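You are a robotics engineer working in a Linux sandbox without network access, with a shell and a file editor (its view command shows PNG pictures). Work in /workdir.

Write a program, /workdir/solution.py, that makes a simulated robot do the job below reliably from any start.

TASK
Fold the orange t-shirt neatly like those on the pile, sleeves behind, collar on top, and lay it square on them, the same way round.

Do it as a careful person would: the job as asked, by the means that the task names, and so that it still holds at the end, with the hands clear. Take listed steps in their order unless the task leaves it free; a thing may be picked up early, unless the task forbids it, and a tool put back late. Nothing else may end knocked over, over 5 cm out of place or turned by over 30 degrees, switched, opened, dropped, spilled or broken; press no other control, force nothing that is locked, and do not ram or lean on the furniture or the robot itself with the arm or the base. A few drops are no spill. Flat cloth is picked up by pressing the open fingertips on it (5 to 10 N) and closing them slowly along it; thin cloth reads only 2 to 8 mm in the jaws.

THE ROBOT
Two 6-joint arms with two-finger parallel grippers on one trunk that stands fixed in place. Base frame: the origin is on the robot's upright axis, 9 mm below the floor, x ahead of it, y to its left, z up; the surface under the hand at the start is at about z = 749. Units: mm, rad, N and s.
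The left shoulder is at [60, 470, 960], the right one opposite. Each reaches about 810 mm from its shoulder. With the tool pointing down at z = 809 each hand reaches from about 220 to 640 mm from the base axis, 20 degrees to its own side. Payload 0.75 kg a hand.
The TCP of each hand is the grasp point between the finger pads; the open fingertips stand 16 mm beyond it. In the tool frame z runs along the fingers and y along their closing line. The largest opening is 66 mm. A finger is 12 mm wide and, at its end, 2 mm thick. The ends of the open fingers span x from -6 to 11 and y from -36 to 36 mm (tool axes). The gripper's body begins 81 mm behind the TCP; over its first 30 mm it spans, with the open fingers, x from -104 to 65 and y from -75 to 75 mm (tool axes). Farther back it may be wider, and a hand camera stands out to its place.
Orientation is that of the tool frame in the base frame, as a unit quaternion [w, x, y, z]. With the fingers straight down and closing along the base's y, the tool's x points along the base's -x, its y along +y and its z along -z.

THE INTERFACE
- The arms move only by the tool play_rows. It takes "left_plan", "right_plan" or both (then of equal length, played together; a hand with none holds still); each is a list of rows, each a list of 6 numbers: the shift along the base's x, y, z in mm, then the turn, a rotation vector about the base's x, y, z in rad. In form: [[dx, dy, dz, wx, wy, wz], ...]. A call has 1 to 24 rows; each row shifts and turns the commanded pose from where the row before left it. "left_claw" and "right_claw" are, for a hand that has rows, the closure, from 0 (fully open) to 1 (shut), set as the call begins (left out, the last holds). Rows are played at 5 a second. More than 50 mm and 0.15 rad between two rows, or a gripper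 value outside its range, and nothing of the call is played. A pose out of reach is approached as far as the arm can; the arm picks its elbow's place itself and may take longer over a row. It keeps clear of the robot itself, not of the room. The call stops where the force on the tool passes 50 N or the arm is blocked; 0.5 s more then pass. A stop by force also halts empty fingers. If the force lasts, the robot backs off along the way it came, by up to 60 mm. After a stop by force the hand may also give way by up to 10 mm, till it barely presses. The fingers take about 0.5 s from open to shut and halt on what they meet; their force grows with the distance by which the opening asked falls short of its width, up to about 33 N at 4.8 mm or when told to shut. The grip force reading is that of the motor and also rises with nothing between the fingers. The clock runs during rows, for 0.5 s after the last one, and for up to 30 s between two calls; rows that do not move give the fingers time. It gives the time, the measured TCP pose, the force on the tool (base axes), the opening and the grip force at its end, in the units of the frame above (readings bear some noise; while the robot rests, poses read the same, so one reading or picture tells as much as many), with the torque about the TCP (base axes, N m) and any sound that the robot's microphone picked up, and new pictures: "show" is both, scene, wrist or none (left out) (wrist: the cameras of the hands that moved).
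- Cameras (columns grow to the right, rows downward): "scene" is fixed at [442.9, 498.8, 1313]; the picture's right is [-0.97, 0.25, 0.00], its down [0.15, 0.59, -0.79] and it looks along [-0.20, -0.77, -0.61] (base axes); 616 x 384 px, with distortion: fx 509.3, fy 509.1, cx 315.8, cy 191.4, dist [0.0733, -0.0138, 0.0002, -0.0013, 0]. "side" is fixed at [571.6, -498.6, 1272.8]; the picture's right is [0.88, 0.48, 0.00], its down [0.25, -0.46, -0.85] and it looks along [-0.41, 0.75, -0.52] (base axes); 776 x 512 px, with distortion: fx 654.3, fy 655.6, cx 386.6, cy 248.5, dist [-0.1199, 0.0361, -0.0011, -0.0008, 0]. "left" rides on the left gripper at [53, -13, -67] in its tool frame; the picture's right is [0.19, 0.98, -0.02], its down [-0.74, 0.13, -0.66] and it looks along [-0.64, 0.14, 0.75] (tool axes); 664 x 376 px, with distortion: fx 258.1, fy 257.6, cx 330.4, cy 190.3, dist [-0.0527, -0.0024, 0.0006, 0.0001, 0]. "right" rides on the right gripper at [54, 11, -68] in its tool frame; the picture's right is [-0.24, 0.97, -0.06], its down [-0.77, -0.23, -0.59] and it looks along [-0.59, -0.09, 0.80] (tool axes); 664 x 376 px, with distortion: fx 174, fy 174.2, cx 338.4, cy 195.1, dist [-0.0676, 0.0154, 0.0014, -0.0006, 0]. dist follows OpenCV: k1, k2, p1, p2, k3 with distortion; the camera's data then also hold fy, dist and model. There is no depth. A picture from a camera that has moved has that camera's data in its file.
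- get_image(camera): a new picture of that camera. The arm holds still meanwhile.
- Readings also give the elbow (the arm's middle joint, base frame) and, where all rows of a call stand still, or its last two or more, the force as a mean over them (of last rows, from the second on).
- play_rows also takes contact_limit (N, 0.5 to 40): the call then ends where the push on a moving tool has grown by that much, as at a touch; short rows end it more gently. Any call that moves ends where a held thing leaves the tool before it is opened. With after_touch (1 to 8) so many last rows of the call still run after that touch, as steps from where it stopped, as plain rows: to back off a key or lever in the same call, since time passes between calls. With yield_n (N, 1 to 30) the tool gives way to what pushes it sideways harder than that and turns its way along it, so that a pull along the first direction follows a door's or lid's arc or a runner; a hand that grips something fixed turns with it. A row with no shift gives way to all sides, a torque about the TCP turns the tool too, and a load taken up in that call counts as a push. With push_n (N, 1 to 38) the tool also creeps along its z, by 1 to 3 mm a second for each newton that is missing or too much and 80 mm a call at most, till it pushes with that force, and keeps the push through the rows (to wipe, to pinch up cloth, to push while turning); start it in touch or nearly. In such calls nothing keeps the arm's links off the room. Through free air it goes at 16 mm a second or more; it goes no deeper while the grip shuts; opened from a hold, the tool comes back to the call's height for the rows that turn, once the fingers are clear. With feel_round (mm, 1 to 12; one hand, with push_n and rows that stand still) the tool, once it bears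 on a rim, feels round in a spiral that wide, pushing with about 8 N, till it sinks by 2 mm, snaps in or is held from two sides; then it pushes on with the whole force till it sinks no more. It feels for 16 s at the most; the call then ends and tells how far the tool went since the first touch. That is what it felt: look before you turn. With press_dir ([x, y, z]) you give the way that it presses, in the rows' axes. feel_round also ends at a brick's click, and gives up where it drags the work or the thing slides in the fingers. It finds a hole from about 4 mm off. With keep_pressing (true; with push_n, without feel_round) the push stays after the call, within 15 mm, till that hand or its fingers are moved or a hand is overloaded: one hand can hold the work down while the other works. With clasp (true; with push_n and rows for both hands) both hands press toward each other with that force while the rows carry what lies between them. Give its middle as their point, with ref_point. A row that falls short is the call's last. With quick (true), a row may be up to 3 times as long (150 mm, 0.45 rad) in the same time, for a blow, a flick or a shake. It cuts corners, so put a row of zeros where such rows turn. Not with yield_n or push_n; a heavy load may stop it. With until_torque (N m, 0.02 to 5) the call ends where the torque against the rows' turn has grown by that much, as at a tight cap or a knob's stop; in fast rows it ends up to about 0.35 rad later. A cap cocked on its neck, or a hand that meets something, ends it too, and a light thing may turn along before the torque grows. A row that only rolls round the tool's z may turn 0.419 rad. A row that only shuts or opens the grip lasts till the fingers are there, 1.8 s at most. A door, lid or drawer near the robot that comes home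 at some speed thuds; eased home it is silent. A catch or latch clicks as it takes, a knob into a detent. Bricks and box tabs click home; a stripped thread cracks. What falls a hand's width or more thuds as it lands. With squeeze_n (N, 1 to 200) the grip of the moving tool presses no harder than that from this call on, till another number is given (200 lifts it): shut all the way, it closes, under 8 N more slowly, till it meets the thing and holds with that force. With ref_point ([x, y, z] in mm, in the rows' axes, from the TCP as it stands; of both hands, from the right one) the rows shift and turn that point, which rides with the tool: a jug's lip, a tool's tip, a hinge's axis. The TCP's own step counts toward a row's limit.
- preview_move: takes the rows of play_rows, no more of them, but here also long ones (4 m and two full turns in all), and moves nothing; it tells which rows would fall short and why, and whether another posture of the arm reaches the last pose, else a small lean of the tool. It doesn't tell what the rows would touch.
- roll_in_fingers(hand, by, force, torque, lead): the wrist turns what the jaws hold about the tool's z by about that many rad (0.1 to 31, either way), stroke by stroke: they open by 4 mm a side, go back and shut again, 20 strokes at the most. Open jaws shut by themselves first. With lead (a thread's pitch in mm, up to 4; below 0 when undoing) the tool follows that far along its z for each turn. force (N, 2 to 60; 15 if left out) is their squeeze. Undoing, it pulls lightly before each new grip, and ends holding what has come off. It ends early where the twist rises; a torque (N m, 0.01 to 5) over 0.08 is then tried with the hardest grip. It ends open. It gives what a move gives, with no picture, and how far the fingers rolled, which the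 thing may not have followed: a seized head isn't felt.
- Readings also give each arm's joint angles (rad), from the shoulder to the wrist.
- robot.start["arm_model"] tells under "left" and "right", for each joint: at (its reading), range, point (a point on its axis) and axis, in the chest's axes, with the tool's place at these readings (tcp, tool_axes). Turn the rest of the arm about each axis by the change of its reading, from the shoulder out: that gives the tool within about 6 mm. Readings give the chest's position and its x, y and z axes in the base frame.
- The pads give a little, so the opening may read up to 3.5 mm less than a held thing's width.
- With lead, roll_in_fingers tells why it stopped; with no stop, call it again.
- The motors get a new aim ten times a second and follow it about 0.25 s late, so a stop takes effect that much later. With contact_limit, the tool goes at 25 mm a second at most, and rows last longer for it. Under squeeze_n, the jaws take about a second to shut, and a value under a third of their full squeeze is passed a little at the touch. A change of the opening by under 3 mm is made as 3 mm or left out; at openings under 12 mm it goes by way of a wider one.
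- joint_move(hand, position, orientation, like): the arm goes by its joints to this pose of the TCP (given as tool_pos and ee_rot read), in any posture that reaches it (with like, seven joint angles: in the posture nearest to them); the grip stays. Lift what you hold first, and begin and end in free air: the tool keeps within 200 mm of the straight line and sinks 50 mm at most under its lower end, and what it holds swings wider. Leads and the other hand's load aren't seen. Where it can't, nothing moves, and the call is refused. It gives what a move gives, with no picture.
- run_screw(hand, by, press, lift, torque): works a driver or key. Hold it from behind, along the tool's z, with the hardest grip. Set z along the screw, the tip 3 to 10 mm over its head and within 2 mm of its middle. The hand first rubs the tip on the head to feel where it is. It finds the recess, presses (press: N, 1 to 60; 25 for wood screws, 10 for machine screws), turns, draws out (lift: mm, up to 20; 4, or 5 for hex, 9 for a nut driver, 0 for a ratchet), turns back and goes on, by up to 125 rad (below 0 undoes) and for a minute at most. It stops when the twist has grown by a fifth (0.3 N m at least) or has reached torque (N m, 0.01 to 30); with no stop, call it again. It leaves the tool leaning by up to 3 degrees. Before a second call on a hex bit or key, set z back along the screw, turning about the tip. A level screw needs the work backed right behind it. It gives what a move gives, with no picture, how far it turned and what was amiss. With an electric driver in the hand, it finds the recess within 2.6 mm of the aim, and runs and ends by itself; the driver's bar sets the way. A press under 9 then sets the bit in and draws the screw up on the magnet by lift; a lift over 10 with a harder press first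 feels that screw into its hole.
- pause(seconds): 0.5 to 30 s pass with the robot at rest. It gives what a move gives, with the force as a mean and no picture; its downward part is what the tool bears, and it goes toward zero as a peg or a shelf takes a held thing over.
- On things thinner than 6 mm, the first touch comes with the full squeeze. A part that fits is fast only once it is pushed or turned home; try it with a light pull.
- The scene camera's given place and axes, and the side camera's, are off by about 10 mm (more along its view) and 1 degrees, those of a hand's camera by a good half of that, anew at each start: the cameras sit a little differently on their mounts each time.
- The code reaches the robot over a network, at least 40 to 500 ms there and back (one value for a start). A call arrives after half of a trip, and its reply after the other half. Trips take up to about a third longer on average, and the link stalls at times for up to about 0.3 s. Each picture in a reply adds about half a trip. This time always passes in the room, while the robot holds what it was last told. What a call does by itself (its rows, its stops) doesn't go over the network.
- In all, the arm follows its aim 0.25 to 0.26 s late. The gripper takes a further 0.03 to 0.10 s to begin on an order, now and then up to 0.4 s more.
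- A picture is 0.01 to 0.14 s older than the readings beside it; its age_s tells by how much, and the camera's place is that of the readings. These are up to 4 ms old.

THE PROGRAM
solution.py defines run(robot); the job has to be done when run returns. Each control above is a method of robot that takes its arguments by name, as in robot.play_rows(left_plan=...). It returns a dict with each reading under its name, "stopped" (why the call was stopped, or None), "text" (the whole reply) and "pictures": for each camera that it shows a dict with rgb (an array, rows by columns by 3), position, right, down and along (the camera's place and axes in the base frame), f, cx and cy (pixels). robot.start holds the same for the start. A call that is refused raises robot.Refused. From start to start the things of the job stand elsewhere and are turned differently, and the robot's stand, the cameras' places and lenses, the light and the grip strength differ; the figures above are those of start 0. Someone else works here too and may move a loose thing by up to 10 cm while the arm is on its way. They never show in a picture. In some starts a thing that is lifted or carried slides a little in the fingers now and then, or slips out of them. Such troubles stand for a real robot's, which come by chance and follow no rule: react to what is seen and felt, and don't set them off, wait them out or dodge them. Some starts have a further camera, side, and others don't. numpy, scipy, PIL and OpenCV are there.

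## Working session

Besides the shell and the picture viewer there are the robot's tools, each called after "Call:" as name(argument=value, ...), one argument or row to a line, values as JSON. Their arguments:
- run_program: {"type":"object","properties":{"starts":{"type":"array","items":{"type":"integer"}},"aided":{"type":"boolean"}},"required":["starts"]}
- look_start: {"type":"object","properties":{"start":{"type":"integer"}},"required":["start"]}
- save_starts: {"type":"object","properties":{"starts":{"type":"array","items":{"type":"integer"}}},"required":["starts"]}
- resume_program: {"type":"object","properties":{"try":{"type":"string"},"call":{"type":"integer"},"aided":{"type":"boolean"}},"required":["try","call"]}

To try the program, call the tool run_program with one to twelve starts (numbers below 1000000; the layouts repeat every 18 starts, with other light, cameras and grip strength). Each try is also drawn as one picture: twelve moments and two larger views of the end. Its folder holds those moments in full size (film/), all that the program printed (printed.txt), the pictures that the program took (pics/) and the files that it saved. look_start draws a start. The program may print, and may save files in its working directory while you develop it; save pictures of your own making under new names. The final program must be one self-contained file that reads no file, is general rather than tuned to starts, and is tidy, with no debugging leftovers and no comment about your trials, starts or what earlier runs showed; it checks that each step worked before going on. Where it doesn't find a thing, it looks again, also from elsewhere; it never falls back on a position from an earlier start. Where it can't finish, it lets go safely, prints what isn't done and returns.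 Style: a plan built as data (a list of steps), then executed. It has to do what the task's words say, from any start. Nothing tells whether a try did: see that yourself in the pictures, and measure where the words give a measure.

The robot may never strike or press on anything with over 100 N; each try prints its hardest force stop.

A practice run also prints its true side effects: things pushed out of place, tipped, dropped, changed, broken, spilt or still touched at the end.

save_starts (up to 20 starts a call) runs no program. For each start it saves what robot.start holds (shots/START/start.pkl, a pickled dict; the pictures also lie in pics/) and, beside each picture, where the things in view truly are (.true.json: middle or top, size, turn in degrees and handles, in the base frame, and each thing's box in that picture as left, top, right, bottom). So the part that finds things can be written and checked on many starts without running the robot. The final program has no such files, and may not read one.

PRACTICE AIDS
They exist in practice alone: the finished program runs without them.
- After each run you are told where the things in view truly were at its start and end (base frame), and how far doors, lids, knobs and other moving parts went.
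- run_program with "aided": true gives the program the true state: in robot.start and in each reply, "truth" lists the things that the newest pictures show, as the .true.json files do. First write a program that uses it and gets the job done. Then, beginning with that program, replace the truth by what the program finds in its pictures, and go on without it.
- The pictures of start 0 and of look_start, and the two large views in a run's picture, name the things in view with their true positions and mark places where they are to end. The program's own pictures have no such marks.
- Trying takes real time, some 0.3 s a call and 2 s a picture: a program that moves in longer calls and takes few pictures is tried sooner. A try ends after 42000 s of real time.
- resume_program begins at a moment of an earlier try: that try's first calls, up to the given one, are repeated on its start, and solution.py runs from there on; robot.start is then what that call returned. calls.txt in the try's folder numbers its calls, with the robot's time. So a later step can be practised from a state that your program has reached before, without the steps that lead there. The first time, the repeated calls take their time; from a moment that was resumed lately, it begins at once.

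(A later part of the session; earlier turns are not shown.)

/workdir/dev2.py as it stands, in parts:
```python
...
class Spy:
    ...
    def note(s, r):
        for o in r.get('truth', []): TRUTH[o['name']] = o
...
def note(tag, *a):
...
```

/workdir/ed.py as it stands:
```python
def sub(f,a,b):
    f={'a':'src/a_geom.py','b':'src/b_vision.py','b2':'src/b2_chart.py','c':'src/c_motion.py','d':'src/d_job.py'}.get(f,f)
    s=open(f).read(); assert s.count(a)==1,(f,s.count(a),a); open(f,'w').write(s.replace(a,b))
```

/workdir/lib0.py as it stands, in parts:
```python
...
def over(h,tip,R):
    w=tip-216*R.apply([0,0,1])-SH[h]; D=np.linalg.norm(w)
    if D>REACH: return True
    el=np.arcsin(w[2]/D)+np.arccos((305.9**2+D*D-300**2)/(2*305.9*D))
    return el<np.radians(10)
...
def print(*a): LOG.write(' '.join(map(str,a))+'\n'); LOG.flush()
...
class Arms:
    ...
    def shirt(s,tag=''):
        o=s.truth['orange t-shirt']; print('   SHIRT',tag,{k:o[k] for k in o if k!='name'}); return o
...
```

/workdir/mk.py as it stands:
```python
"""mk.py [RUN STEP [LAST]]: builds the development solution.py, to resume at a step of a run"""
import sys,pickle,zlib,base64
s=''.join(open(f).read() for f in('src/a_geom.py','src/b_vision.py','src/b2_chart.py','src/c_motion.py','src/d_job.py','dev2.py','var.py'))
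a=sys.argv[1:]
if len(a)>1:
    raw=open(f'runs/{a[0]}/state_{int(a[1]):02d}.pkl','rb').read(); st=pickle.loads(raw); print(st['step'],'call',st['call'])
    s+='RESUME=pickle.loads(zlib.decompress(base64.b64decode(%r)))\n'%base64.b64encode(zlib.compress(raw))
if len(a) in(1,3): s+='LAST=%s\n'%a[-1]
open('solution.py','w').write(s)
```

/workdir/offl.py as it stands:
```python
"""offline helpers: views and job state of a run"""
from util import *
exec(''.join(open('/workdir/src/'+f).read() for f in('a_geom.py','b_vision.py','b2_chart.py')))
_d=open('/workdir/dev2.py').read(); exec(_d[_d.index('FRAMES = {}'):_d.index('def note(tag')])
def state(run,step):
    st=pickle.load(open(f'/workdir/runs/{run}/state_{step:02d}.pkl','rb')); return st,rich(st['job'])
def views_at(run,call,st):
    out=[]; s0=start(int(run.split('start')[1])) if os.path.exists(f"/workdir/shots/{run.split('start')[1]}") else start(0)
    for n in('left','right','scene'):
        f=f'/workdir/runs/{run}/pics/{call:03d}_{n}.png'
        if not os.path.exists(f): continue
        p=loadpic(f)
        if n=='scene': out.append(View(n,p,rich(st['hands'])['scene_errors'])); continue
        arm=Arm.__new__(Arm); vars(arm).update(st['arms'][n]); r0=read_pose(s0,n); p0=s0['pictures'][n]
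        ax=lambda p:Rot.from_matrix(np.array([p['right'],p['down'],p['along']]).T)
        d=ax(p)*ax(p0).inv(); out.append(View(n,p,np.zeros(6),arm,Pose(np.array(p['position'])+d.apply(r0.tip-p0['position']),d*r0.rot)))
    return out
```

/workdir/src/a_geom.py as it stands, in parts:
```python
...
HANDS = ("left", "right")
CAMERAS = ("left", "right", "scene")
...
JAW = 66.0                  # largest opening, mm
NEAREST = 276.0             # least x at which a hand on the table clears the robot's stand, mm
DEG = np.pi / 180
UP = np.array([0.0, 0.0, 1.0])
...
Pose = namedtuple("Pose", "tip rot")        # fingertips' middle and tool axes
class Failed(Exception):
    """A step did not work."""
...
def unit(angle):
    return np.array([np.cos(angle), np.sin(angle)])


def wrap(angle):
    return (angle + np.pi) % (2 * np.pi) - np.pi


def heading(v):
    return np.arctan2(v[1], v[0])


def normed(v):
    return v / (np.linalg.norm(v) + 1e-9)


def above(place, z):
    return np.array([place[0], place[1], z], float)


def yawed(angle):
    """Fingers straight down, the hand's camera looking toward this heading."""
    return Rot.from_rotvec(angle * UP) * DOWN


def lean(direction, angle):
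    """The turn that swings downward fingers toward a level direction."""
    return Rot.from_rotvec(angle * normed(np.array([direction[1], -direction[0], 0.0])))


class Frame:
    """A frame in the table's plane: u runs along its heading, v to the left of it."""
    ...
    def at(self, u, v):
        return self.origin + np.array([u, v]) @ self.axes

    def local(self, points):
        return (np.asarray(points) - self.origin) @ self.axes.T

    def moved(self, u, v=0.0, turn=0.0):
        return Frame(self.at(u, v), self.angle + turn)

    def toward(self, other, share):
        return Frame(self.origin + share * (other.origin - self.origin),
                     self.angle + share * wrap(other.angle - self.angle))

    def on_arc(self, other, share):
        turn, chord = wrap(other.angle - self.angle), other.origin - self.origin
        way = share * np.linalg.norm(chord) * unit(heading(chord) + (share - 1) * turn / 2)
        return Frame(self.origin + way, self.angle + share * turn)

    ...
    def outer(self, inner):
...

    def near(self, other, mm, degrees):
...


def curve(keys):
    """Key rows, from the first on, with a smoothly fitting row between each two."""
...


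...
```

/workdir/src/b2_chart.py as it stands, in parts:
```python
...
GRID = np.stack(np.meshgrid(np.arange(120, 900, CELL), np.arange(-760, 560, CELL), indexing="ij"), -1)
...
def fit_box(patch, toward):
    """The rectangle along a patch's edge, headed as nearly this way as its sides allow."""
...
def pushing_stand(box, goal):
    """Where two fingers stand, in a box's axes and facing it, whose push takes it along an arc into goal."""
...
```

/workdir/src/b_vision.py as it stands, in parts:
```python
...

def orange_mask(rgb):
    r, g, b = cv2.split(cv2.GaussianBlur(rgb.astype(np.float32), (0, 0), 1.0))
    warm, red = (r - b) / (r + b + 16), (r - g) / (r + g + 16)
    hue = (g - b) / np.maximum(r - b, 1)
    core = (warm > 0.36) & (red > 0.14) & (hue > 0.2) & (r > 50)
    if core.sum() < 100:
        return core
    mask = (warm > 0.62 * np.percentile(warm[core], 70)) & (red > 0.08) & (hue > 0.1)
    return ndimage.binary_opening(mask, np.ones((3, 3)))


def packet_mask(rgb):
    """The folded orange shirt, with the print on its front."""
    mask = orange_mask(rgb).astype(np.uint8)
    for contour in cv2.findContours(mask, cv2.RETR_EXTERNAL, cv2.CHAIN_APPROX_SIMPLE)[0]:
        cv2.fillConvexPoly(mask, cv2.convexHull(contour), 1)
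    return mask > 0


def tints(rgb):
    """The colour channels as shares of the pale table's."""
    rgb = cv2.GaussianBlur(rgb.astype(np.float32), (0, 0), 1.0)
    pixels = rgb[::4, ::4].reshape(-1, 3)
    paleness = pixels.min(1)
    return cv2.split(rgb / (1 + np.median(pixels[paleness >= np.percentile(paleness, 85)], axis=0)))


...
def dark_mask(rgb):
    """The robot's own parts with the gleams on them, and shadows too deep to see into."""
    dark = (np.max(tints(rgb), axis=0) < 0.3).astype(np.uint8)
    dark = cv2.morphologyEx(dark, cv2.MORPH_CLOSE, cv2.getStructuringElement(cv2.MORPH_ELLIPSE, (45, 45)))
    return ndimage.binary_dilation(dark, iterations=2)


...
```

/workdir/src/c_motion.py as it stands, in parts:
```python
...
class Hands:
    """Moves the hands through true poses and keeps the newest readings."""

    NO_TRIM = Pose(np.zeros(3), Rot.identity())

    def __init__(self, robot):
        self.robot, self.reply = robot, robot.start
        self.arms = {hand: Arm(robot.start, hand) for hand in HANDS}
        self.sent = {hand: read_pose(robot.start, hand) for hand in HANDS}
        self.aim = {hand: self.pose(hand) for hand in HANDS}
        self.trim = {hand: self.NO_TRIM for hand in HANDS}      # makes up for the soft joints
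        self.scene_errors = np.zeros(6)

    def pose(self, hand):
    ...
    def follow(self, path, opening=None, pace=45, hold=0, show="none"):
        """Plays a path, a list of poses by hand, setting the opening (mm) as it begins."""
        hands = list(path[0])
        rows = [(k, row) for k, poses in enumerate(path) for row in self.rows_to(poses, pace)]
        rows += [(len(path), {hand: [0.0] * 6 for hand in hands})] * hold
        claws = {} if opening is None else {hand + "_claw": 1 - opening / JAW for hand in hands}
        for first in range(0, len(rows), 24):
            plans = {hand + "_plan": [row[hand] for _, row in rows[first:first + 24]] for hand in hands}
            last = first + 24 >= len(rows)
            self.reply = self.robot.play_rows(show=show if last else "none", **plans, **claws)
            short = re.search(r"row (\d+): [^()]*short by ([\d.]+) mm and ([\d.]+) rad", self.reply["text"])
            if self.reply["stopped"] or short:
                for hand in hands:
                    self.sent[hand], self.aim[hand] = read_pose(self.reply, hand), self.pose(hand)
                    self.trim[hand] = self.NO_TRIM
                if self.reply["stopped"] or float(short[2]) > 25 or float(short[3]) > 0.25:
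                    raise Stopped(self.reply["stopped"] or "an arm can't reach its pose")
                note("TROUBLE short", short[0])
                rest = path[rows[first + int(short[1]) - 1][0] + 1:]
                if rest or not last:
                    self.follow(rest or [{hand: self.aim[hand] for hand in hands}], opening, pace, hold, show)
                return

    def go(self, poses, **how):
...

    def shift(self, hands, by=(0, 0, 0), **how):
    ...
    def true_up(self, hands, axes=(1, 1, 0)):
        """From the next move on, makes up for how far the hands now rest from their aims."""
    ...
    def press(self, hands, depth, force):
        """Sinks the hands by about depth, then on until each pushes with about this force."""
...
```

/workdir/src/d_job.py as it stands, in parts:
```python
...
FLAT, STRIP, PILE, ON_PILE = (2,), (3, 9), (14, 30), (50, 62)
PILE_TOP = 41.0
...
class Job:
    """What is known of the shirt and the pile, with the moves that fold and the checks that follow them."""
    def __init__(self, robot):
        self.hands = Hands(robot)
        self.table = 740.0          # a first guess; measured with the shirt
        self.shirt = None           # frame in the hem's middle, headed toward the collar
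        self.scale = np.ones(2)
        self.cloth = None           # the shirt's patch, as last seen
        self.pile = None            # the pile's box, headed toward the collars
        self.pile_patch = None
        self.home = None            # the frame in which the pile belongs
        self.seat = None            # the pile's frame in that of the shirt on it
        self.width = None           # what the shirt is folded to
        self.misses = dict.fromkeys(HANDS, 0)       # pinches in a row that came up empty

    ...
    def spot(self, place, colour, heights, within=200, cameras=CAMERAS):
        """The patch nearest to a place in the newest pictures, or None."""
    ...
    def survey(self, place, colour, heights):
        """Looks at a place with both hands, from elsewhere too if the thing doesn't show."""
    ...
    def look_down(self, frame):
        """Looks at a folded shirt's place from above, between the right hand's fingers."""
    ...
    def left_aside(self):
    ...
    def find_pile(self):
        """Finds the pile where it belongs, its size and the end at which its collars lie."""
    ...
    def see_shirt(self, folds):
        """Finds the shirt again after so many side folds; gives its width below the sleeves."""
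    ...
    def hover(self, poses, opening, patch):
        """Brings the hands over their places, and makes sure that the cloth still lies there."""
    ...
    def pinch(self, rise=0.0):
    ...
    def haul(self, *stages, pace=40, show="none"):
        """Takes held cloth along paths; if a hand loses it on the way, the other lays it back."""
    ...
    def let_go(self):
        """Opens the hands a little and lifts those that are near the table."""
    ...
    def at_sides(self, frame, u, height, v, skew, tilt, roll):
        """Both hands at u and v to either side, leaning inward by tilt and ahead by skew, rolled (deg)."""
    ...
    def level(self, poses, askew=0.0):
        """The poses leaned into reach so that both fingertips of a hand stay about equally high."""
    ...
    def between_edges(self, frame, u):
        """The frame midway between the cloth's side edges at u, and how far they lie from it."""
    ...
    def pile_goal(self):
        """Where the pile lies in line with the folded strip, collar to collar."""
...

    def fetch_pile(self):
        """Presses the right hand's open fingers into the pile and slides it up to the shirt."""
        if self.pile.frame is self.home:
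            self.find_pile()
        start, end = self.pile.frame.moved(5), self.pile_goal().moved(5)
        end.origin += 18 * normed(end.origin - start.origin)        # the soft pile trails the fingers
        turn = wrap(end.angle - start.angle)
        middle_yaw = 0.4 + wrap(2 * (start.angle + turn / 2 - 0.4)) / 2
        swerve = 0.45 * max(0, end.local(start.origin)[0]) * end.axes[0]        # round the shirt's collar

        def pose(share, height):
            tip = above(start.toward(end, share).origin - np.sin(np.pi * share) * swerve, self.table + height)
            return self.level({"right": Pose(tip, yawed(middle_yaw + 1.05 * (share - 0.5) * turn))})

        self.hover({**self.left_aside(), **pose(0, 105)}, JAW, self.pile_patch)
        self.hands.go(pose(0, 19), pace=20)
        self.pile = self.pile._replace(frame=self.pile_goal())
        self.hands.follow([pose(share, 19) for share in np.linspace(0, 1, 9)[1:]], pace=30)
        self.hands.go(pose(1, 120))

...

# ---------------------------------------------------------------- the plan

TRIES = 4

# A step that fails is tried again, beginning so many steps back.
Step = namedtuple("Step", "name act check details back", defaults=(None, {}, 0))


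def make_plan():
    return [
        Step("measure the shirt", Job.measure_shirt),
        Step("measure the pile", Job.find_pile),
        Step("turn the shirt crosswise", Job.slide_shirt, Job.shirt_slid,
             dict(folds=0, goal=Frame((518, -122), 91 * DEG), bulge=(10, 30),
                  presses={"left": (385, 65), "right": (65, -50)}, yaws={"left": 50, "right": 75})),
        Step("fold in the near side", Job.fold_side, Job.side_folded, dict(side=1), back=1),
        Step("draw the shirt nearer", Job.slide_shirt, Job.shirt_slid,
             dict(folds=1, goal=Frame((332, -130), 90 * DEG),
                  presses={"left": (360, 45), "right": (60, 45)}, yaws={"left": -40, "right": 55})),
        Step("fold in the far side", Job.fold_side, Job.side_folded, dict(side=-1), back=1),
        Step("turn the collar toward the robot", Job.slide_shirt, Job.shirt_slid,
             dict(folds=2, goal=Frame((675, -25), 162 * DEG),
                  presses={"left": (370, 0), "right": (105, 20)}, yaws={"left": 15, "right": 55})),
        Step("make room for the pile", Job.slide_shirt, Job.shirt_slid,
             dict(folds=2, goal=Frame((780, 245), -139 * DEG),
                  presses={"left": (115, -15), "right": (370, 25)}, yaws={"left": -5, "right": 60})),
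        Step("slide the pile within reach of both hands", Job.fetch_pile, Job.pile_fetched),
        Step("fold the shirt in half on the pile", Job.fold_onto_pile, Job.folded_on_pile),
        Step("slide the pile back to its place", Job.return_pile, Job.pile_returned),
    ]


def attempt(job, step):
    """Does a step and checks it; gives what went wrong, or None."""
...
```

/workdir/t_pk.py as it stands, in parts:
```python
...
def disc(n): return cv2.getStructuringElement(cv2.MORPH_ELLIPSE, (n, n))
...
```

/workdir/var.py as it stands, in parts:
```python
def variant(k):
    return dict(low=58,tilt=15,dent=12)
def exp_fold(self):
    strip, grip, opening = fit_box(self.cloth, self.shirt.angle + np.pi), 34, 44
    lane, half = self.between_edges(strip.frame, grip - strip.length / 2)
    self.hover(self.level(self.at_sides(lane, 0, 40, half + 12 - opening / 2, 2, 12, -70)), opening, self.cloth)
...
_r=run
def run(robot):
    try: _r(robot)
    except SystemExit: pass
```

```bash
cd /workdir && cp -r src src_ctx5 && python - <<'E'
from ed import sub
s=open('src/b_vision.py').read()
a=s.index('def packet_mask'); b=s.index('def tints')
s=s[:a]+'''def packet_mask(rgb):
    """The folded orange shirt, with the print on its front and without slivers of wooden floor."""
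    mask = ndimage.binary_fill_holes(ndimage.binary_closing(orange_mask(rgb), disc(5)))
    return ndimage.binary_opening(mask, disc(15))


'''+s[b:]
s=s.replace('def orange_mask','''def disc(size):
    return cv2.getStructuringElement(cv2.MORPH_ELLIPSE, (size, size))


def orange_mask''').replace('cv2.MORPH_CLOSE, cv2.getStructuringElement(cv2.MORPH_ELLIPSE, (45, 45)))','cv2.MORPH_CLOSE, disc(45))')
open('src/b_vision.py','w').write(s)

sub('c','''            self.trim[hand] = self.NO_TRIM
        self.follow(path, **how)
''','''        self.drop_trim(poses)
        self.follow(path, **how)

    def drop_trim(self, hands):
        self.trim.update(dict.fromkeys(hands, Pose(np.zeros(3), Rot.identity())))
''')
sub('c','''                    self.trim[hand] = self.NO_TRIM
''','''                self.drop_trim(hands)
''')
sub('c','''    NO_TRIM = Pose(np.zeros(3), Rot.identity())

''','')
sub('c','''        self.trim = {hand: self.NO_TRIM for hand in HANDS}      # makes up for the soft joints
''','''        self.trim = {}              # by hand, what makes up for the soft joints
        self.drop_trim(HANDS)
''')

s=open('src/d_job.py').read()
a=s.index('    def fetch_pile'); b=s.index('# ---------------------------------------------------------------- the plan')
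s=s[:a]+'''    def see_pile(self):
        """Finds the pile again, by the orange shirt once that lies on it."""
        colour, heights, cameras = (packet_mask, ON_PILE, ["right"]) if self.stacked else (pile_mask, PILE, CAMERAS)
        self.look_down(self.pile.frame)
        self.pile_patch = (self.spot(self.pile.frame.origin, colour, heights, cameras=cameras)
                           or self.survey(self.pile.frame.origin, colour, heights))
        self.pile = fit_box(self.pile_patch, self.pile.frame.angle)

    def fetch_pile(self):
        """Presses the right hand's open fingers into the pile and slides it up to the shirt."""
        if self.pile.frame is self.home:
            self.find_pile()
        start, end = self.pile.frame.moved(5), self.pile_goal().moved(5)
        if start.near(end, 15, 6):
            return
        end.origin += 18 * normed(end.origin - start.origin)        # the soft pile trails the fingers
        turn = wrap(end.angle - start.angle)
        middle_yaw = 0.4 + wrap(2 * (start.angle + turn / 2 - 0.4)) / 2
        swerve = 0.45 * max(0, end.local(start.origin)[0]) * end.axes[0]        # round the shirt's collar

        def pose(share, height):
            tip = above(start.toward(end, share).origin - np.sin(np.pi * share) * swerve, self.table + height)
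            return self.level({"right": Pose(tip, yawed(middle_yaw + 1.05 * (share - 0.5) * turn))})

        self.hover({**self.left_aside(), **pose(0, 105)}, JAW, self.pile_patch)
        self.hands.go(pose(0, 19), pace=20)
        self.pile = self.pile._replace(frame=self.pile_goal())
        self.hands.follow([pose(share, 19) for share in np.linspace(0, 1, 9)[1:]], pace=30)
        self.hands.go(pose(1, 120))

    def pile_fetched(self):
        if self.pile.frame is self.home:
            return False
        self.see_pile()
        note("fetched", self.pile, self.pile_goal().local(self.pile.frame.origin), wrap(self.pile.frame.angle - self.pile_goal().angle) / DEG)
        return self.pile.frame.near(self.pile_goal(), 28, 10)

    def fold_onto_pile(self):
        """Draws the strip by its shoulders onto the pile, as far as its hem, and lays the upper half back over."""
        strip, grip, opening = fit_box(self.cloth, self.shirt.angle + np.pi), 34, 44
        lane, half = self.between_edges(strip.frame, grip - strip.length / 2)
        v, edge = half - 8, self.pile.frame.moved(self.pile.length / 2)
        ahead, back, end = edge.local(lane.origin)[0], grip - strip.length + VAR["back"], -grip

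        def over_pile(*keys):
            return [self.at_sides(edge, u, PILE_TOP + height, v, *turns) for u, height, *turns in keys]

        self.hover(self.level(self.at_sides(lane, 0, 40, half + 12 - opening / 2, 2, 12, -70)), opening, self.cloth)
        self.hands.press(HANDS, 38, 7)
        self.pinch(-4)
        # The hands stay low till the hem is on the pile: a steep pull would roll up the top shirt's end.
        self.haul([self.at_sides(lane, 0, 8, v, 2, 12, -70), self.at_sides(lane, 0, 45, v, 4, 15, -60),
                   self.at_sides(lane.toward(edge.moved(ahead), 0.5), -5, PILE_TOP + 58, v, 5, 20, -50)],
                  over_pile((-20, 60, 5, 26, -42), (-170, 70, 0, 34, -25), (-280, 88, -4, 34, -12)), pace=VAR["draw"], show=SHOW2)
        for _ in range(3):
            self.haul(over_pile((back, 95, -4, 34, -10)), pace=VAR["draw"] - 8, show=SHOW2)
            note("drawn")
            self.haul(over_pile((back + 42, 145, -4, 34, 20)), pace=25, show="wrist")
            hem = self.hem_beyond(edge)
            if hem < VAR["hem"]:
                break
            back -= min(hem + 20, 20)
        self.hands.true_up(HANDS, UP)
        lay = over_pile(*curve([(back + 42, 145, -4, 34, 20), (end - 205, VAR["apex"], 0, 34, 20), (end - 140, VAR["apex"] * 0.5 + 72, 2, 34, 20),
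                                (end - 90, VAR["apex"] * 0.25 + 80, 4, 34, 30), (end - 35, 72, 6, 36, 55), (end + 8, 24, 8, 38, 85)]))
        self.haul(lay[:2], pace=30, show=SHOW2)
        self.hands.drop_trim(HANDS)
        self.haul(lay[2:], pace=VAR["lay"], show=SHOW2)
        self.stacked = True
        self.hands.shift(HANDS, opening=20, hold=1)
        self.hands.follow([self.at_sides(edge, end + 8, PILE_TOP + 32, v + 34, 8, 38, 85),
                           self.at_sides(edge, end, PILE_TOP + 95, v + 55, 8, 30, 85)], pace=25)

    def hem_beyond(self, edge):
        """How far the hem of the held strip still lies beyond the pile's edge."""
        patch = self.spot(self.pile.frame.origin, orange_mask, (PILE_TOP + 14,), 400)
        along, across = edge.local(GRID[patch.cells] if patch else [edge.at(-100, 0)]).T
        hems = [along[np.abs(across - v) < 5].max(initial=-100) for v in range(-45, 46, 15)]
        note("hem", np.median(hems))
        return np.median(hems)

    def folded_on_pile(self):
        pile = self.pile
        self.see_pile()
        if not self.stacked:
            self.see_shirt(2)
            return False
        note("stacked", self.pile, pile.frame.local(self.pile.frame.origin), wrap(self.pile.frame.angle - pile.frame.angle) / DEG, misfit(self.pile, pile))
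        if misfit(self.pile, pile) > 25:
            raise Failed(f"its size or edges are {misfit(self.pile, pile):.0f} mm off the pile's")
        return True

    def return_pile(self):
        """Pushes the pile by its side toward its place, first off the robot's stand if the hand needs the room."""
        start, gap, dent = self.pile.frame, 20, 12
        if start.near(self.home, 20, 12):
            return
        way = self.home.origin - start.origin
        detours = [Frame(start.origin + 0.4 * np.linalg.norm(way) * unit(heading(way) - turn * DEG), start.angle)
                   for turn in range(0, 91, 5)]
        for goal in [self.home] + detours:
            stand = pushing_stand(self.pile, goal)
            if start.outer(stand).at(-gap, 0)[0] > NEAREST - 6:
                break

        def pose(share, ahead, height):
            frame = start.on_arc(goal, share).outer(stand)
            return self.level({"right": Pose(above(frame.at(ahead, 0), self.table + height),
                                             lean(frame.axes[0], VAR["tilt"] * DEG) * yawed(frame.angle))}, 0.15)

        note("moved push", stand.origin, stand.angle / DEG, goal.origin, goal.angle / DEG)
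        self.hover({**self.left_aside(), **pose(0, -gap, 110)}, JAW, self.pile_patch)
        self.hands.follow([pose(0, -gap, 3), pose(0, dent, 3)], pace=20, show=SHOW2)
        self.pile = self.pile._replace(frame=goal)
        self.hands.follow([pose(share, dent, 3) for share in np.linspace(0, 1, 9)[1:]], pace=20, show=SHOW2)
        self.hands.follow([pose(1, -gap, 8), pose(1, -gap - 10, 120)])

    def pile_returned(self):
        self.see_pile()
        note("returned", self.pile, self.home.local(self.pile.frame.origin), wrap(self.pile.frame.angle - self.home.angle) / DEG)
        return self.pile.frame.near(self.home, 22, 14)


'''+s[b:]
s=s.replace("        self.seat = None            # the pile's frame in that of the shirt on it\n","        self.stacked = False        # whether the shirt has been laid on the pile\n")
s=s.replace('goal=Frame((780, 245), -139 * DEG)','goal=Frame((795, 266), -138.5 * DEG)')
a=s.index('TRIES = 4'); b=s.index('def make_plan')
s=s[:a]+'''# A step that fails is tried again, beginning so many steps back.
Step = namedtuple("Step", "name act check details back tries", defaults=(None, {}, 0, 4))


'''+s[b:]
s=s.replace('Job.fold_onto_pile, Job.folded_on_pile)','Job.fold_onto_pile, Job.folded_on_pile, back=2)').replace('Job.return_pile, Job.pile_returned)','Job.return_pile, Job.pile_returned, tries=7)')
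a=s.index('def run(robot)')
s=s[:a]+'''def execute(job, plan):
    """Works through a plan; gives the steps that are left undone."""
    number, failures = 0, Counter()
    while number < len(plan):
        step = plan[number]
        try:
            trouble = attempt(job, step)
            failures[number] += bool(trouble)
            if failures[number] == step.tries:
                raise Failed(trouble)
        except (Failed, job.hands.robot.Refused) as failure:
            print(f"Could not {step.name}: {failure}.")
            job.let_go()
            break
        if trouble: note("TROUBLE check")
        number += -step.back if trouble else 1
    return plan[number:]


def run(robot):
    job = Job(robot)
    undone = execute(job, make_plan())
    if len(undone) > 1 and job.pile and job.pile.frame is not job.home:
        undone[-1:] = execute(job, undone[-1:])         # the pile goes back in any case
    if undone:
        print("Not done: " + "; ".join(step.name for step in undone) + ".")
    else:
        print("The orange shirt lies folded on the pile.")
'''
open('src/d_job.py','w').write(s)
open('var.py','w').write('''def variant(k):
    L=[0,1,2,3,4,6,9,11,12,14,15,16]
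    k=L.index(k) if k in L else k
    return dict(back=18,draw=[22,30][k%2],hem=25,apex=[192,160][k//2%2],lay=[30,45][k//4%2],tilt=[12,6][k%3==2])
''')
E
cat mock2.py | head -60; python mk.py && python mock2.py 9 | tail -5; grep -c . /tmp/mock/log.txt; grep "RISK\|TROUBLE" /tmp/mock/log.txt | tail -12
```

```text
"""dry run: a kinematic robot and ideal patches"""
import sys,os,pickle,numpy as np
from mock import Mock
from util import start,truth
n=int(sys.argv[1]); st=start(n); T=truth(n); st['truth']=list(T.values()); src=open('solution.py').read(); os.makedirs('/tmp/mock',exist_ok=True); os.chdir('/tmp/mock')
exec(compile(src,'/workdir/solution.py','exec'))
o=T['orange t-shirt']; oc=np.array(o['own_corners'])[:,:2]; hem=(oc[0]+oc[1])/2
c=np.array(T['folded blue kids t-shirt']['corners'])[:,:2]; c=c[np.argsort(c[:,0])]; PF=Frame(c.mean(0),heading(c[2:].mean(0)-c[:2].mean(0)))
def patch(f,poly,colour,h):
    m=np.zeros(GRID.shape[:2],'u1'); cv2.fillPoly(m,[((f.origin+poly@f.axes-GRID[0,0])/CELL)[:,::-1].round().astype('i4')],1); m=m>0
    return Patch(m,GRID[m&~ndimage.binary_erosion(m)],GRID[m].mean(0),colour,h)
R=np.array([(1,1),(1,-1),(-1,-1),(-1,1)])*[107,88]
def find_patches(views,colour,h):
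    j=JOB[0]; k=STEP[0]
    if colour is pile_mask or h[0]-j.table>40: return [patch(j.pile.frame if j.pile else PF,R,colour,h)]
    P=shirt_outline(1); P[:,1]=np.clip(P[:,1],-88 if k>=5 else -999,88 if k>=3 else 999)
    return [patch(j.shirt,P,colour,h)]
def has_moved(*a): return False
def collar_marks(*a): return 2.,1.
def measure(j): j.shirt=Frame(hem,heading(np.array(o['neck'][:2])-hem)); j.table=730.; j.cloth=j.spot(hem,orange_mask,FLAT,999)
Job.measure_shirt=measure
REC=[]; _r=Hands.rows_to
def rec(s,poses,pace):
    rows=_r(s,poses,pace); REC.extend((STEP[0],h,[round(float(x),3) for x in np.r_[s.sent[h].tip,s.sent[h].rot.as_quat()]]) for h in poses); return rows
Hands.rows_to=rec
run(Mock(st)); pickle.dump(REC,open('rec.pkl','wb')); os.system("grep -E '^#|RISK' log.txt | grep -E 'STEP|RISK|TROUB|VAR'")
193
   RISK left [527. 193. 796.] [-6. 82. 62.] True 4.6
   RISK right [470. -78. 768.] [  8.  76. -52.] True 8.2
   RISK left [540. 193. 772.] [-7. 77. 63.] True 10.4
   RISK right [476. -78. 757.] [ 10.  72. -53.] True 13.0
   RISK left [544. 194. 745.] [-9. 74. 64.] True 14.1
   RISK right [478. -78. 745.] [ 11.  72. -54.] True 15.1
   RISK left [566. 194. 755.] [-6. 71. 64.] True 14.5
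   RISK right [500. -77. 755.] [  8.  66. -54.] True 16.9
   RISK right [548. -59. 738.] [  11.   52. -166.] True 18.1
   RISK right [548. -59. 775.] [  13.   55. -154.] True 18.2Traceback (most recent call last):
  File "/workdir/mock2.py", line 26, in <module>
    run(Mock(st)); pickle.dump(REC,open('rec.pkl','wb')); os.system("grep -E '^#|RISK' log.txt | grep -E 'STEP|RISK|TROUB|VAR'")
    ~~~^^^^^^^^^^
  File "/workdir/solution.py", line 1173, in run
    _run(spy)
    ~~~~^^^^^
  File "/workdir/solution.py", line 1074, in run
    undone = execute(job, make_plan())
  File "/workdir/solution.py", line 1059, in execute
    trouble = attempt(job, step)
  File "/workdir/solution.py", line 1050, in attempt
    return None if step.check(job, **step.details) else trouble or "it doesn't look right afterwards"
                   ~~~~~~~~~~^^^^^^^^^^^^^^^^^^^^^
  File "/workdir/solution.py", line 972, in folded_on_pile
    note("stacked", self.pile, pile.frame.local(self.pile.frame.origin), wrap(self.pile.frame.angle - pile.frame.angle) / DEG, misfit(self.pile, pile))
                                                                                                                               ^^^^^^
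NameError: name 'misfit' is not defined
```

```bash
cd /workdir && python - <<'E'
from ed import sub
sub('b2','''def pushing_stand''','''def misfit(box, other):
    """The most by which a box differs from another, in size or in the place of an edge's middle."""
    shift, growth = other.frame.local(box.frame.origin), np.array([box.length - other.length, box.width - other.width])
    return max(*np.abs(growth), *(np.abs(shift) + np.abs(growth) / 2))


def pushing_stand''')
E
python mk.py && python mock2.py 9 | tail -12; python mock2.py 15 | tail -5; grep "push\|returned" /tmp/mock/log.txt
```

```text
   RISK left [566. 194. 755.] [-6. 71. 64.] True 14.5
   RISK right [500. -77. 755.] [  8.  66. -54.] True 16.9
# STEP draw the shirt nearer @21 t37
# STEP fold in the far side @28 t48
# STEP turn the collar toward the robot @39 t65
# STEP make room for the pile @46 t79
# STEP slide the pile within reach of both hands @53 t92
# STEP fold the shirt in half on the pile @60 t107
   RISK right [548. -59. 738.] [  11.   52. -166.] True 18.1
   RISK right [548. -59. 775.] [  13.   55. -154.] True 18.2
# STEP slide the pile back to its place @74 t137
The orange shirt lies folded on the pile.
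# STEP fold the shirt in half on the pile @60 t108
   RISK right [548. -59. 738.] [  11.   52. -166.] True 18.1
   RISK right [548. -59. 775.] [  13.   55. -154.] True 18.2
# STEP slide the pile back to its place @74 t139
The orange shirt lies folded on the pile.
# moved push [-13.9  87.1] -90.0 [ 606. -305.] 38.1 @74 t139
# returned Box(606,-305 38.1° 214x175) [0. 0.] 0.0 @79 t153
```

Call:
run_program(
  starts=[18,19,20,21,22,24,27,29,30,32,33,34],
  aided=true,
)

```text
start 18: the program ran to its end; ended at 182 s after 84 calls; force stops 0; side effects: none; picture: runs/036_start18/film.png
truly, at the start (base frame, mm): orange t-shirt middle [426.0, 54.0, 751.0], its own corners (two of the hem, then the upper outer ends) [[197.0, -117.0, 751.0], [191.0, 216.0, 751.0], [535.0, 309.0, 752.0], [545.0, -196.0, 752.0]], the middle of its top edge [628.0, 58.0, 751.0], 100% lying open; folded blue kids t-shirt middle [365.0, -447.0, 779.0]; folded teal kids t-shirt middle [362.0, -439.0, 759.0]
truly, at the end (base frame, mm): orange t-shirt middle [359.0, -435.0, 800.0], its own corners (two of the hem, then the upper outer ends) [[456.0, -474.0, 805.0], [443.0, -492.0, 799.0], [339.0, -468.0, 789.0], [379.0, -375.0, 791.0]], the middle of its top edge [456.0, -488.0, 801.0], 25% lying open; folded blue kids t-shirt middle [363.0, -442.0, 777.0]; folded teal kids t-shirt middle [362.0, -438.0, 758.0]
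The orange shirt lies folded on the pile.

start 19: the program ran to its end; ended at 259 s after 125 calls; force stops 0; side effects: kid pile was pushed out of place; picture: runs/036_start19/film.png
truly, at the start (base frame, mm): orange t-shirt middle [454.0, 50.0, 741.0], its own corners (two of the hem, then the upper outer ends) [[183.0, -40.0, 740.0], [282.0, 278.0, 741.0], [639.0, 256.0, 741.0], [488.0, -225.0, 741.0]], the middle of its top edge [647.0, -11.0, 740.0], 100% lying open; folded blue kids t-shirt middle [322.0, -393.0, 769.0]; folded teal kids t-shirt middle [314.0, -390.0, 748.0]
truly, at the end (base frame, mm): orange t-shirt middle [352.0, -100.0, 792.0], its own corners (two of the hem, then the upper outer ends) [[421.0, -40.0, 795.0], [433.0, -47.0, 793.0], [359.0, -68.0, 808.0], [317.0, -51.0, 784.0]], the middle of its top edge [443.0, -37.0, 791.0], 26% lying open; folded blue kids t-shirt middle [364.0, -98.0, 767.0]; folded teal kids t-shirt middle [358.0, -97.0, 748.0]
truly, parts that move: socket switch turns from -7 (shut) to 7 (open) degrees: -7 at the start, -7 to -7 on the way, -7 at the end; second socket switch turns from -7 (shut) to 7 (open) degrees: 7 at the start, 7 to 7 on the way, 7 at the end
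Could not slide the pile back to its place: the cloth was moved.
Not done: slide the pile back to its place.

start 20: the program ran to its end; ended at 185 s after 75 calls; force stops 0; side effects: none; picture: runs/036_start20/film.png
truly, at the start (base frame, mm): orange t-shirt middle [434.0, 71.0, 735.0], its own corners (two of the hem, then the upper outer ends) [[217.0, -114.0, 735.0], [190.0, 218.0, 735.0], [528.0, 331.0, 736.0], [569.0, -172.0, 736.0]], the middle of its top edge [636.0, 87.0, 734.0], 100% lying open; folded blue kids t-shirt middle [395.0, -358.0, 763.0]; folded teal kids t-shirt middle [387.0, -355.0, 743.0]
truly, at the end (base frame, mm): orange t-shirt middle [392.0, -361.0, 784.0], its own corners (two of the hem, then the upper outer ends) [[487.0, -315.0, 783.0], [491.0, -341.0, 786.0], [382.0, -398.0, 794.0], [305.0, -293.0, 774.0]], the middle of its top edge [493.0, -317.0, 786.0], 26% lying open; folded blue kids t-shirt middle [404.0, -358.0, 761.0]; folded teal kids t-shirt middle [400.0, -356.0, 742.0]
The orange shirt lies folded on the pile.

start 21: the program ran to its end; ended at 179 s after 76 calls; force stops 0; side effects: none; picture: runs/036_start21/film.png
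truly, at the start (base frame, mm): orange t-shirt middle [443.0, 148.0, 750.0], its own corners (two of the hem, then the upper outer ends) [[209.0, -16.0, 749.0], [213.0, 317.0, 750.0], [560.0, 399.0, 750.0], [555.0, -106.0, 750.0]], the middle of its top edge [645.0, 146.0, 749.0], 100% lying open; folded blue kids t-shirt middle [487.0, -297.0, 778.0]; folded teal kids t-shirt middle [479.0, -294.0, 757.0]
truly, at the end (base frame, mm): orange t-shirt middle [482.0, -296.0, 800.0], its own corners (two of the hem, then the upper outer ends) [[575.0, -253.0, 800.0], [582.0, -277.0, 801.0], [506.0, -323.0, 796.0], [415.0, -229.0, 796.0]], the middle of its top edge [580.0, -252.0, 804.0], 27% lying open; folded blue kids t-shirt middle [489.0, -291.0, 776.0]; folded teal kids t-shirt middle [486.0, -288.0, 757.0]
truly, parts that move: socket switch turns from -7 (shut) to 7 (open) degrees: -7 at the start, -7 to -7 on the way, -7 at the end; second socket switch turns from -7 (shut) to 7 (open) degrees: 7 at the start, 7 to 7 on the way, 7 at the end
The orange shirt lies folded on the pile.

start 22: the program ran to its end; ended at 222 s after 92 calls; force stops 0; side effects: none; picture: runs/036_start22/film.png
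truly, at the start (base frame, mm): orange t-shirt middle [419.0, 124.0, 732.0], its own corners (two of the hem, then the upper outer ends) [[185.0, -38.0, 732.0], [190.0, 295.0, 732.0], [538.0, 375.0, 733.0], [530.0, -130.0, 733.0]], the middle of its top edge [622.0, 121.0, 732.0], 100% lying open; folded blue kids t-shirt middle [522.0, -335.0, 760.0]; folded teal kids t-shirt middle [515.0, -329.0, 740.0]
truly, at the end (base frame, mm): orange t-shirt middle [508.0, -336.0, 781.0], its own corners (two of the hem, then the upper outer ends) [[604.0, -316.0, 780.0], [607.0, -340.0, 781.0], [521.0, -363.0, 773.0], [489.0, -265.0, 775.0]], the middle of its top edge [620.0, -328.0, 774.0], 26% lying open; folded blue kids t-shirt middle [515.0, -339.0, 758.0]; folded teal kids t-shirt middle [513.0, -334.0, 739.0]; socket switch middle [884.0, -356.0, 1017.0], turned to -7.0 degrees (shut -7.0, open 7.0); second socket switch middle [882.0, -385.0, 1017.0], turned to 7.0 degrees (shut -7.0, open 7.0)
truly, parts that move: socket switch turns from -7 (shut) to 7 (open) degrees: -7 at the start, -7 to -7 on the way, -7 at the end; second socket switch turns from -7 (shut) to 7 (open) degrees: 7 at the start, 7 to 7 on the way, 7 at the end
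The orange shirt lies folded on the pile.

start 24: the program ran to its end; ended at 177 s after 70 calls; force stops 0; side effects: none; picture: runs/036_start24/film.png
truly, at the start (base frame, mm): orange t-shirt middle [437.0, 25.0, 751.0], its own corners (two of the hem, then the upper outer ends) [[194.0, -126.0, 750.0], [216.0, 206.0, 751.0], [567.0, 269.0, 751.0], [534.0, -234.0, 751.0]], the middle of its top edge [639.0, 12.0, 750.0], 100% lying open
truly, at the end (base frame, mm): orange t-shirt middle [403.0, -424.0, 802.0], its own corners (two of the hem, then the upper outer ends) [[451.0, -346.0, 802.0], [473.0, -354.0, 803.0], [432.0, -466.0, 797.0], [356.0, -432.0, 795.0]], the middle of its top edge [467.0, -333.0, 804.0], 27% lying open; folded blue kids t-shirt middle [418.0, -411.0, 776.0]; folded teal kids t-shirt middle [410.0, -415.0, 757.0]
The orange shirt lies folded on the pile.

start 27: the program ran to its end; ended at 263 s after 94 calls; force stops 0; side effects: none; picture: runs/036_start27/film.png
truly, at the start (base frame, mm): orange t-shirt middle [458.0, 109.0, 745.0], its own corners (two of the hem, then the upper outer ends) [[212.0, -35.0, 745.0], [243.0, 297.0, 745.0], [596.0, 349.0, 746.0], [548.0, -153.0, 746.0]], the middle of its top edge [660.0, 90.0, 745.0], 100% lying open
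truly, at the end (base frame, mm): orange t-shirt middle [527.0, -312.0, 795.0], its own corners (two of the hem, then the upper outer ends) [[631.0, -322.0, 797.0], [622.0, -356.0, 795.0], [520.0, -357.0, 791.0], [500.0, -218.0, 794.0]], the middle of its top edge [628.0, -340.0, 794.0], 28% lying open; folded blue kids t-shirt middle [538.0, -313.0, 771.0]; folded teal kids t-shirt middle [538.0, -308.0, 752.0]
truly, parts that move: socket switch turns from -7 (shut) to 7 (open) degrees: -7 at the start, -7 to -7 on the way, -7 at the end; second socket switch turns from -7 (shut) to 7 (open) degrees: 7 at the start, 7 to 7 on the way, 7 at the end
Could not fold the shirt in half on the pile: its size or edges are 42 mm off the pile's.
Not done: fold the shirt in half on the pile.

start 29: the program ran to its end; ended at 200 s after 83 calls; force stops 0; side effects: none; picture: runs/036_start29/film.png
truly, at the start (base frame, mm): orange t-shirt middle [486.0, 125.0, 735.0], its own corners (two of the hem, then the upper outer ends) [[279.0, -72.0, 734.0], [234.0, 258.0, 734.0], [565.0, 391.0, 735.0], [634.0, -109.0, 735.0]], the middle of its top edge [687.0, 153.0, 734.0], 100% lying open; folded blue kids t-shirt middle [461.0, -283.0, 762.0]; folded teal kids t-shirt middle [454.0, -278.0, 742.0]
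truly, at the end (base frame, mm): orange t-shirt middle [448.0, -271.0, 784.0], its own corners (two of the hem, then the upper outer ends) [[542.0, -235.0, 782.0], [548.0, -266.0, 783.0], [412.0, -366.0, 781.0], [433.0, -222.0, 783.0]], the middle of its top edge [561.0, -266.0, 782.0], 27% lying open; folded blue kids t-shirt middle [449.0, -282.0, 761.0]; folded teal kids t-shirt middle [446.0, -277.0, 742.0]
The orange shirt lies folded on the pile.

start 30: the program ran to its end; ended at 201 s after 86 calls; force stops 0; side effects: none; picture: runs/036_start30/film.png
truly, at the start (base frame, mm): orange t-shirt middle [491.0, -32.0, 738.0], its own corners (two of the hem, then the upper outer ends) [[326.0, -266.0, 737.0], [217.0, 49.0, 738.0], [517.0, 244.0, 739.0], [681.0, -233.0, 739.0]], the middle of its top edge [682.0, 34.0, 737.0], 100% lying open; folded blue kids t-shirt middle [355.0, -532.0, 766.0]; folded teal kids t-shirt middle [352.0, -524.0, 745.0]
truly, at the end (base frame, mm): orange t-shirt middle [344.0, -526.0, 789.0], its own corners (two of the hem, then the upper outer ends) [[436.0, -550.0, 796.0], [431.0, -564.0, 797.0], [323.0, -601.0, 778.0], [383.0, -472.0, 780.0]], the middle of its top edge [439.0, -585.0, 793.0], 26% lying open; folded blue kids t-shirt middle [353.0, -533.0, 764.0]; folded teal kids t-shirt middle [352.0, -529.0, 745.0]
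The orange shirt lies folded on the pile.

start 32: the program ran to its end; ended at 165 s after 77 calls; force stops 0; side effects: none; picture: runs/036_start32/film.png
truly, at the start (base frame, mm): orange t-shirt middle [468.0, 156.0, 744.0], its own corners (two of the hem, then the upper outer ends) [[334.0, -96.0, 743.0], [186.0, 202.0, 744.0], [458.0, 433.0, 744.0], [683.0, -19.0, 744.0]], the middle of its top edge [649.0, 246.0, 743.0], 100% lying open; folded blue kids t-shirt middle [450.0, -352.0, 772.0]; folded teal kids t-shirt middle [447.0, -345.0, 751.0]
truly, at the end (base frame, mm): orange t-shirt middle [439.0, -349.0, 794.0], its own corners (two of the hem, then the upper outer ends) [[524.0, -373.0, 793.0], [513.0, -400.0, 797.0], [443.0, -413.0, 787.0], [463.0, -303.0, 784.0]], the middle of its top edge [537.0, -403.0, 784.0], 27% lying open; folded blue kids t-shirt middle [454.0, -353.0, 770.0]; folded teal kids t-shirt middle [452.0, -348.0, 751.0]
The orange shirt lies folded on the pile.

start 33: the program ran to its end; ended at 197 s after 86 calls; force stops 0; side effects: none; picture: runs/036_start33/film.png
truly, at the start (base frame, mm): orange t-shirt middle [513.0, 162.0, 743.0], its own corners (two of the hem, then the upper outer ends) [[299.0, -28.0, 742.0], [265.0, 303.0, 743.0], [600.0, 425.0, 743.0], [653.0, -77.0, 743.0]], the middle of its top edge [714.0, 183.0, 742.0], 100% lying open
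truly, at the end (base frame, mm): orange t-shirt middle [596.0, -298.0, 794.0], its own corners (two of the hem, then the upper outer ends) [[657.0, -226.0, 796.0], [677.0, -247.0, 795.0], [607.0, -294.0, 783.0], [542.0, -265.0, 793.0]], the middle of its top edge [682.0, -225.0, 793.0], 27% lying open; folded blue kids t-shirt middle [607.0, -291.0, 769.0]; folded teal kids t-shirt middle [604.0, -292.0, 750.0]
The orange shirt lies folded on the pile.

start 34: the program ran to its end; ended at 232 s after 93 calls; force stops 0; side effects: none; picture: runs/036_start34/film.png
truly, at the start (base frame, mm): orange t-shirt middle [455.0, -81.0, 740.0], its own corners (two of the hem, then the upper outer ends) [[205.0, -218.0, 740.0], [245.0, 112.0, 740.0], [599.0, 155.0, 740.0], [538.0, -346.0, 741.0]], the middle of its top edge [656.0, -106.0, 739.0], 100% lying open; folded blue kids t-shirt middle [384.0, -523.0, 768.0]; folded teal kids t-shirt middle [379.0, -516.0, 748.0]
truly, at the end (base frame, mm): orange t-shirt middle [438.0, -543.0, 777.0], its own corners (two of the hem, then the upper outer ends) [[489.0, -559.0, 769.0], [488.0, -573.0, 773.0], [415.0, -505.0, 769.0], [446.0, -468.0, 802.0]], the middle of its top edge [495.0, -535.0, 770.0], 16% lying open; folded blue kids t-shirt middle [373.0, -524.0, 793.0]; folded teal kids t-shirt middle [390.0, -518.0, 747.0]
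truly, parts that move: socket switch turns from -7 (shut) to 7 (open) degrees: -7 at the start, -7 to -7 on the way, -7 at the end
Could not fold the shirt in half on the pile: the cameras don't show the cloth.
Could not slide the pile back to its place: the cameras don't show the cloth.
Not done: fold the shirt in half on the pile; slide the pile back to its place.
```

```bash
cd /workdir; ./rs 036 "" 620; python t_end.py 036 9stacked; python stk.py 036 9stacked:s,9stacked:r,10returned:r 18,19,20,21,22,24,27,29
```

```text
18 fetched (344,-99 35° 210x171) [1.7 -3.2] -1.4 @60|hem -19 @68|stacked (344,-88 34° 197x175) [6.8 9.7] -0.9 13 @73|T the cloth was moved @74|returned (344,-88 34° 197x175) [-192 296] 64 @79|T check @79|returned (369,-434 -27° 197x166) [2.9 9.2] 2.2 @84
19 fetched (360,-99 37° 210x171) [-1.4 -3. ] -1.0 @63|hem -37 @74|stacked (360,-97 36° 201x182) [1.2 1.1] -0.8 11 @79|T the cloth was moved @80|returned (360,-96 37° 201x182) [143 259] 15 @85|T check @85|T the cloth was moved @86|returned (360,-97 36° 200x181) [142 258] 15 @91|T check @91|T the cloth was moved @92|returned (360,-97 37° 201x182) [143 258] 15 @97|T check @97|T the cloth was moved @98|returned (360,-97 37° 200x181) [142 258] 15 @103|T check @103|T the cloth was moved @104|returned (359,-98 37° 201x182) [142 258] 15 @109|T check @109|T the cloth was moved @110|returned (360,-97 37° 201x182) [142 258]
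20 fetched (356,-102 36° 211x172) [-1.4 -1.5] -1.5 @57|hem -33 @65|stacked (356,-100 37° 200x178) [1.5 1.1] 0.9 11 @70|returned (403,-357 24° 198x173) [12 -1.9] 4.7 @75
21 fetched (352,-86 37° 213x171) [-1.1 0.5] 1.2 @58|hem -27 @66|stacked (356,-86 39° 198x185) [2. -2.5] 1.8 14 @71|returned (492,-289 25° 200x182) [9.4 0.4] 3.6 @76
22 T the fingers closed on nothing @19|T check @24|fetched (350,-101 39° 211x173) [-4.8 -1.9] 1.6 @74|hem -32 @82|stacked (350,-94 37° 200x180) [3.9 4.8] -2.4 11 @87|returned (516,-328 5.3° 202x173) [-1.1 -0.5] 1.0 @92
24 fetched (357,-91 34° 204x173) [1.1 -1.2] -2.3 @53|hem -32 @60|stacked (353,-87 34° 201x188) [-1.2 5.3] -0.1 15 @65|returned (412,-419 55° 203x183) [10 6.8] -0.4 @70
27 fetched (349,-97 37° 204x170) [-8. -2.1] 0.1 @56|hem -13 @63|stacked (363,-86 37° 161x199) [17 0.6] 0.5 42 @68|T the cloth was moved @73|returned (362,-84 38° 162x200) [-241 170] 54 @78|T check @78|T the cloth was moved @79|returned (362,-85 37° 164x199) [-241 169] 54 @84|T check @84|returned (414,-171 37° 195x192) [-167 101] 53 @89|T check @89|returned (542,-317 -12° 198x187) [-3.7 -2.8] 4.3 @94
29 fetched (349,-100 36° 214x176) [-3.2 0.7] -0.5 @63|hem -21 @73|stacked (352,-85 36° 196x188) [11 9.5] -0.1 20 @78|returned (458,-273 7.4° 199x179) [2.6 9.2] 0.7 @83
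30 fetched (352,-98 35° 207x168) [1.5 -7.7] 0.0 @64|hem -28 @75|stacked (351,-94 34° 198x182) [1.7 4.1] -1.8 14 @80|returned (346,-527 -26° 199x172) [1. -4.7] -0.4 @86
32 fetched (352,-97 35° 208x170) [-2.4 -1.1] -0.8 @59|hem -48 @67|stacked (346,-100 35° 203x189) [-6.1 1.2] -0.6 19 @72|returned (443,-344 -23° 203x183) [-1.1 -0.7] 3.0 @77
33 fetched (349,-105 34° 210x171) [-4.1 -6.8] -2.0 @62|hem -32 @71|stacked (349,-103 35° 203x185) [1.1 1.4] 1.4 13 @76|returned (440,-197 37° 205x181) [-76 181] -0.9 @81|T check @81|returned (618,-280 43° 179x182) [12 6.3] 5.5 @86
34 fetched (351,-104 37° 214x172) [-2.1 -8.7] -0.7 @60|hem -62 @69|T short row 15: the arm is stretched; short by 22 mm and 0.07 rad @87|T short row 5: the arm is stretched; short by 15 mm and 0.07 rad @89
18 hem [[110,19 106,-8]] neck [115,2] O [[-86,-71 -79,101 115,-75 117,89]] B [[-97,-70 98,-93]] teal [10,4] top 77
19 hem [[93,12 98,-1]] neck [112,1] O [[-97,-78 -84,96 101,93 107,-78]] B [[-98,70 98,93]] teal [8,5] top 84
20 hem [[106,9 99,-18]] neck [111,3] O [[-91,-83 -89,90 109,-85 117,74]] B [[-98,70 97,94]] teal [8,5] top 79
21 hem [[106,4 104,-24]] neck [112,0] O [[-90,-91 -85,89 111,-88 119,73]] B [[-97,-69 99,93]] teal [11,4] top 80
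22 hem [[103,15 102,-12]] neck [117,0] O [[-93,-75 -86,97 110,-81 116,83]] B [[-99,-69 101,93]] teal [10,5] top 75
24 hem [[88,13 92,-15]] neck [109,4] O [[-105,-76 -95,99 96,-87 96,98]] B [[-100,69 101,-93]] teal [5,5] top 85
27 hem [[104,17 103,-21]] neck [106,-2] O [[-97,-93 -87,99 114,-89 120,81]] B [[-98,-69 99,94]] teal [11,6] top 82
29 hem [[110,36 113,0]] neck [124,0] O [[-80,-76 -77,107 107,-85 122,100]] B [[-98,-70 99,-94]] teal [10,6] top 70
30 hem [[96,25 98,11]] neck [114,-6] O [[-97,-76 -85,100 96,-89 107,93]] B [[-99,70 99,-93]] teal [8,4] top 75
32 hem [[82,16 85,-18]] neck [108,-7] O [[-100,90 -98,-88 100,89 103,-91]] B [[-99,-69 101,93]] teal [8,5] top 78
33 hem [[93,21 94,-11]] neck [112,5] O [[-94,96 -93,-77 105,91 107,-82]] B [[-97,-69 98,94]] teal [9,2] top 77
```

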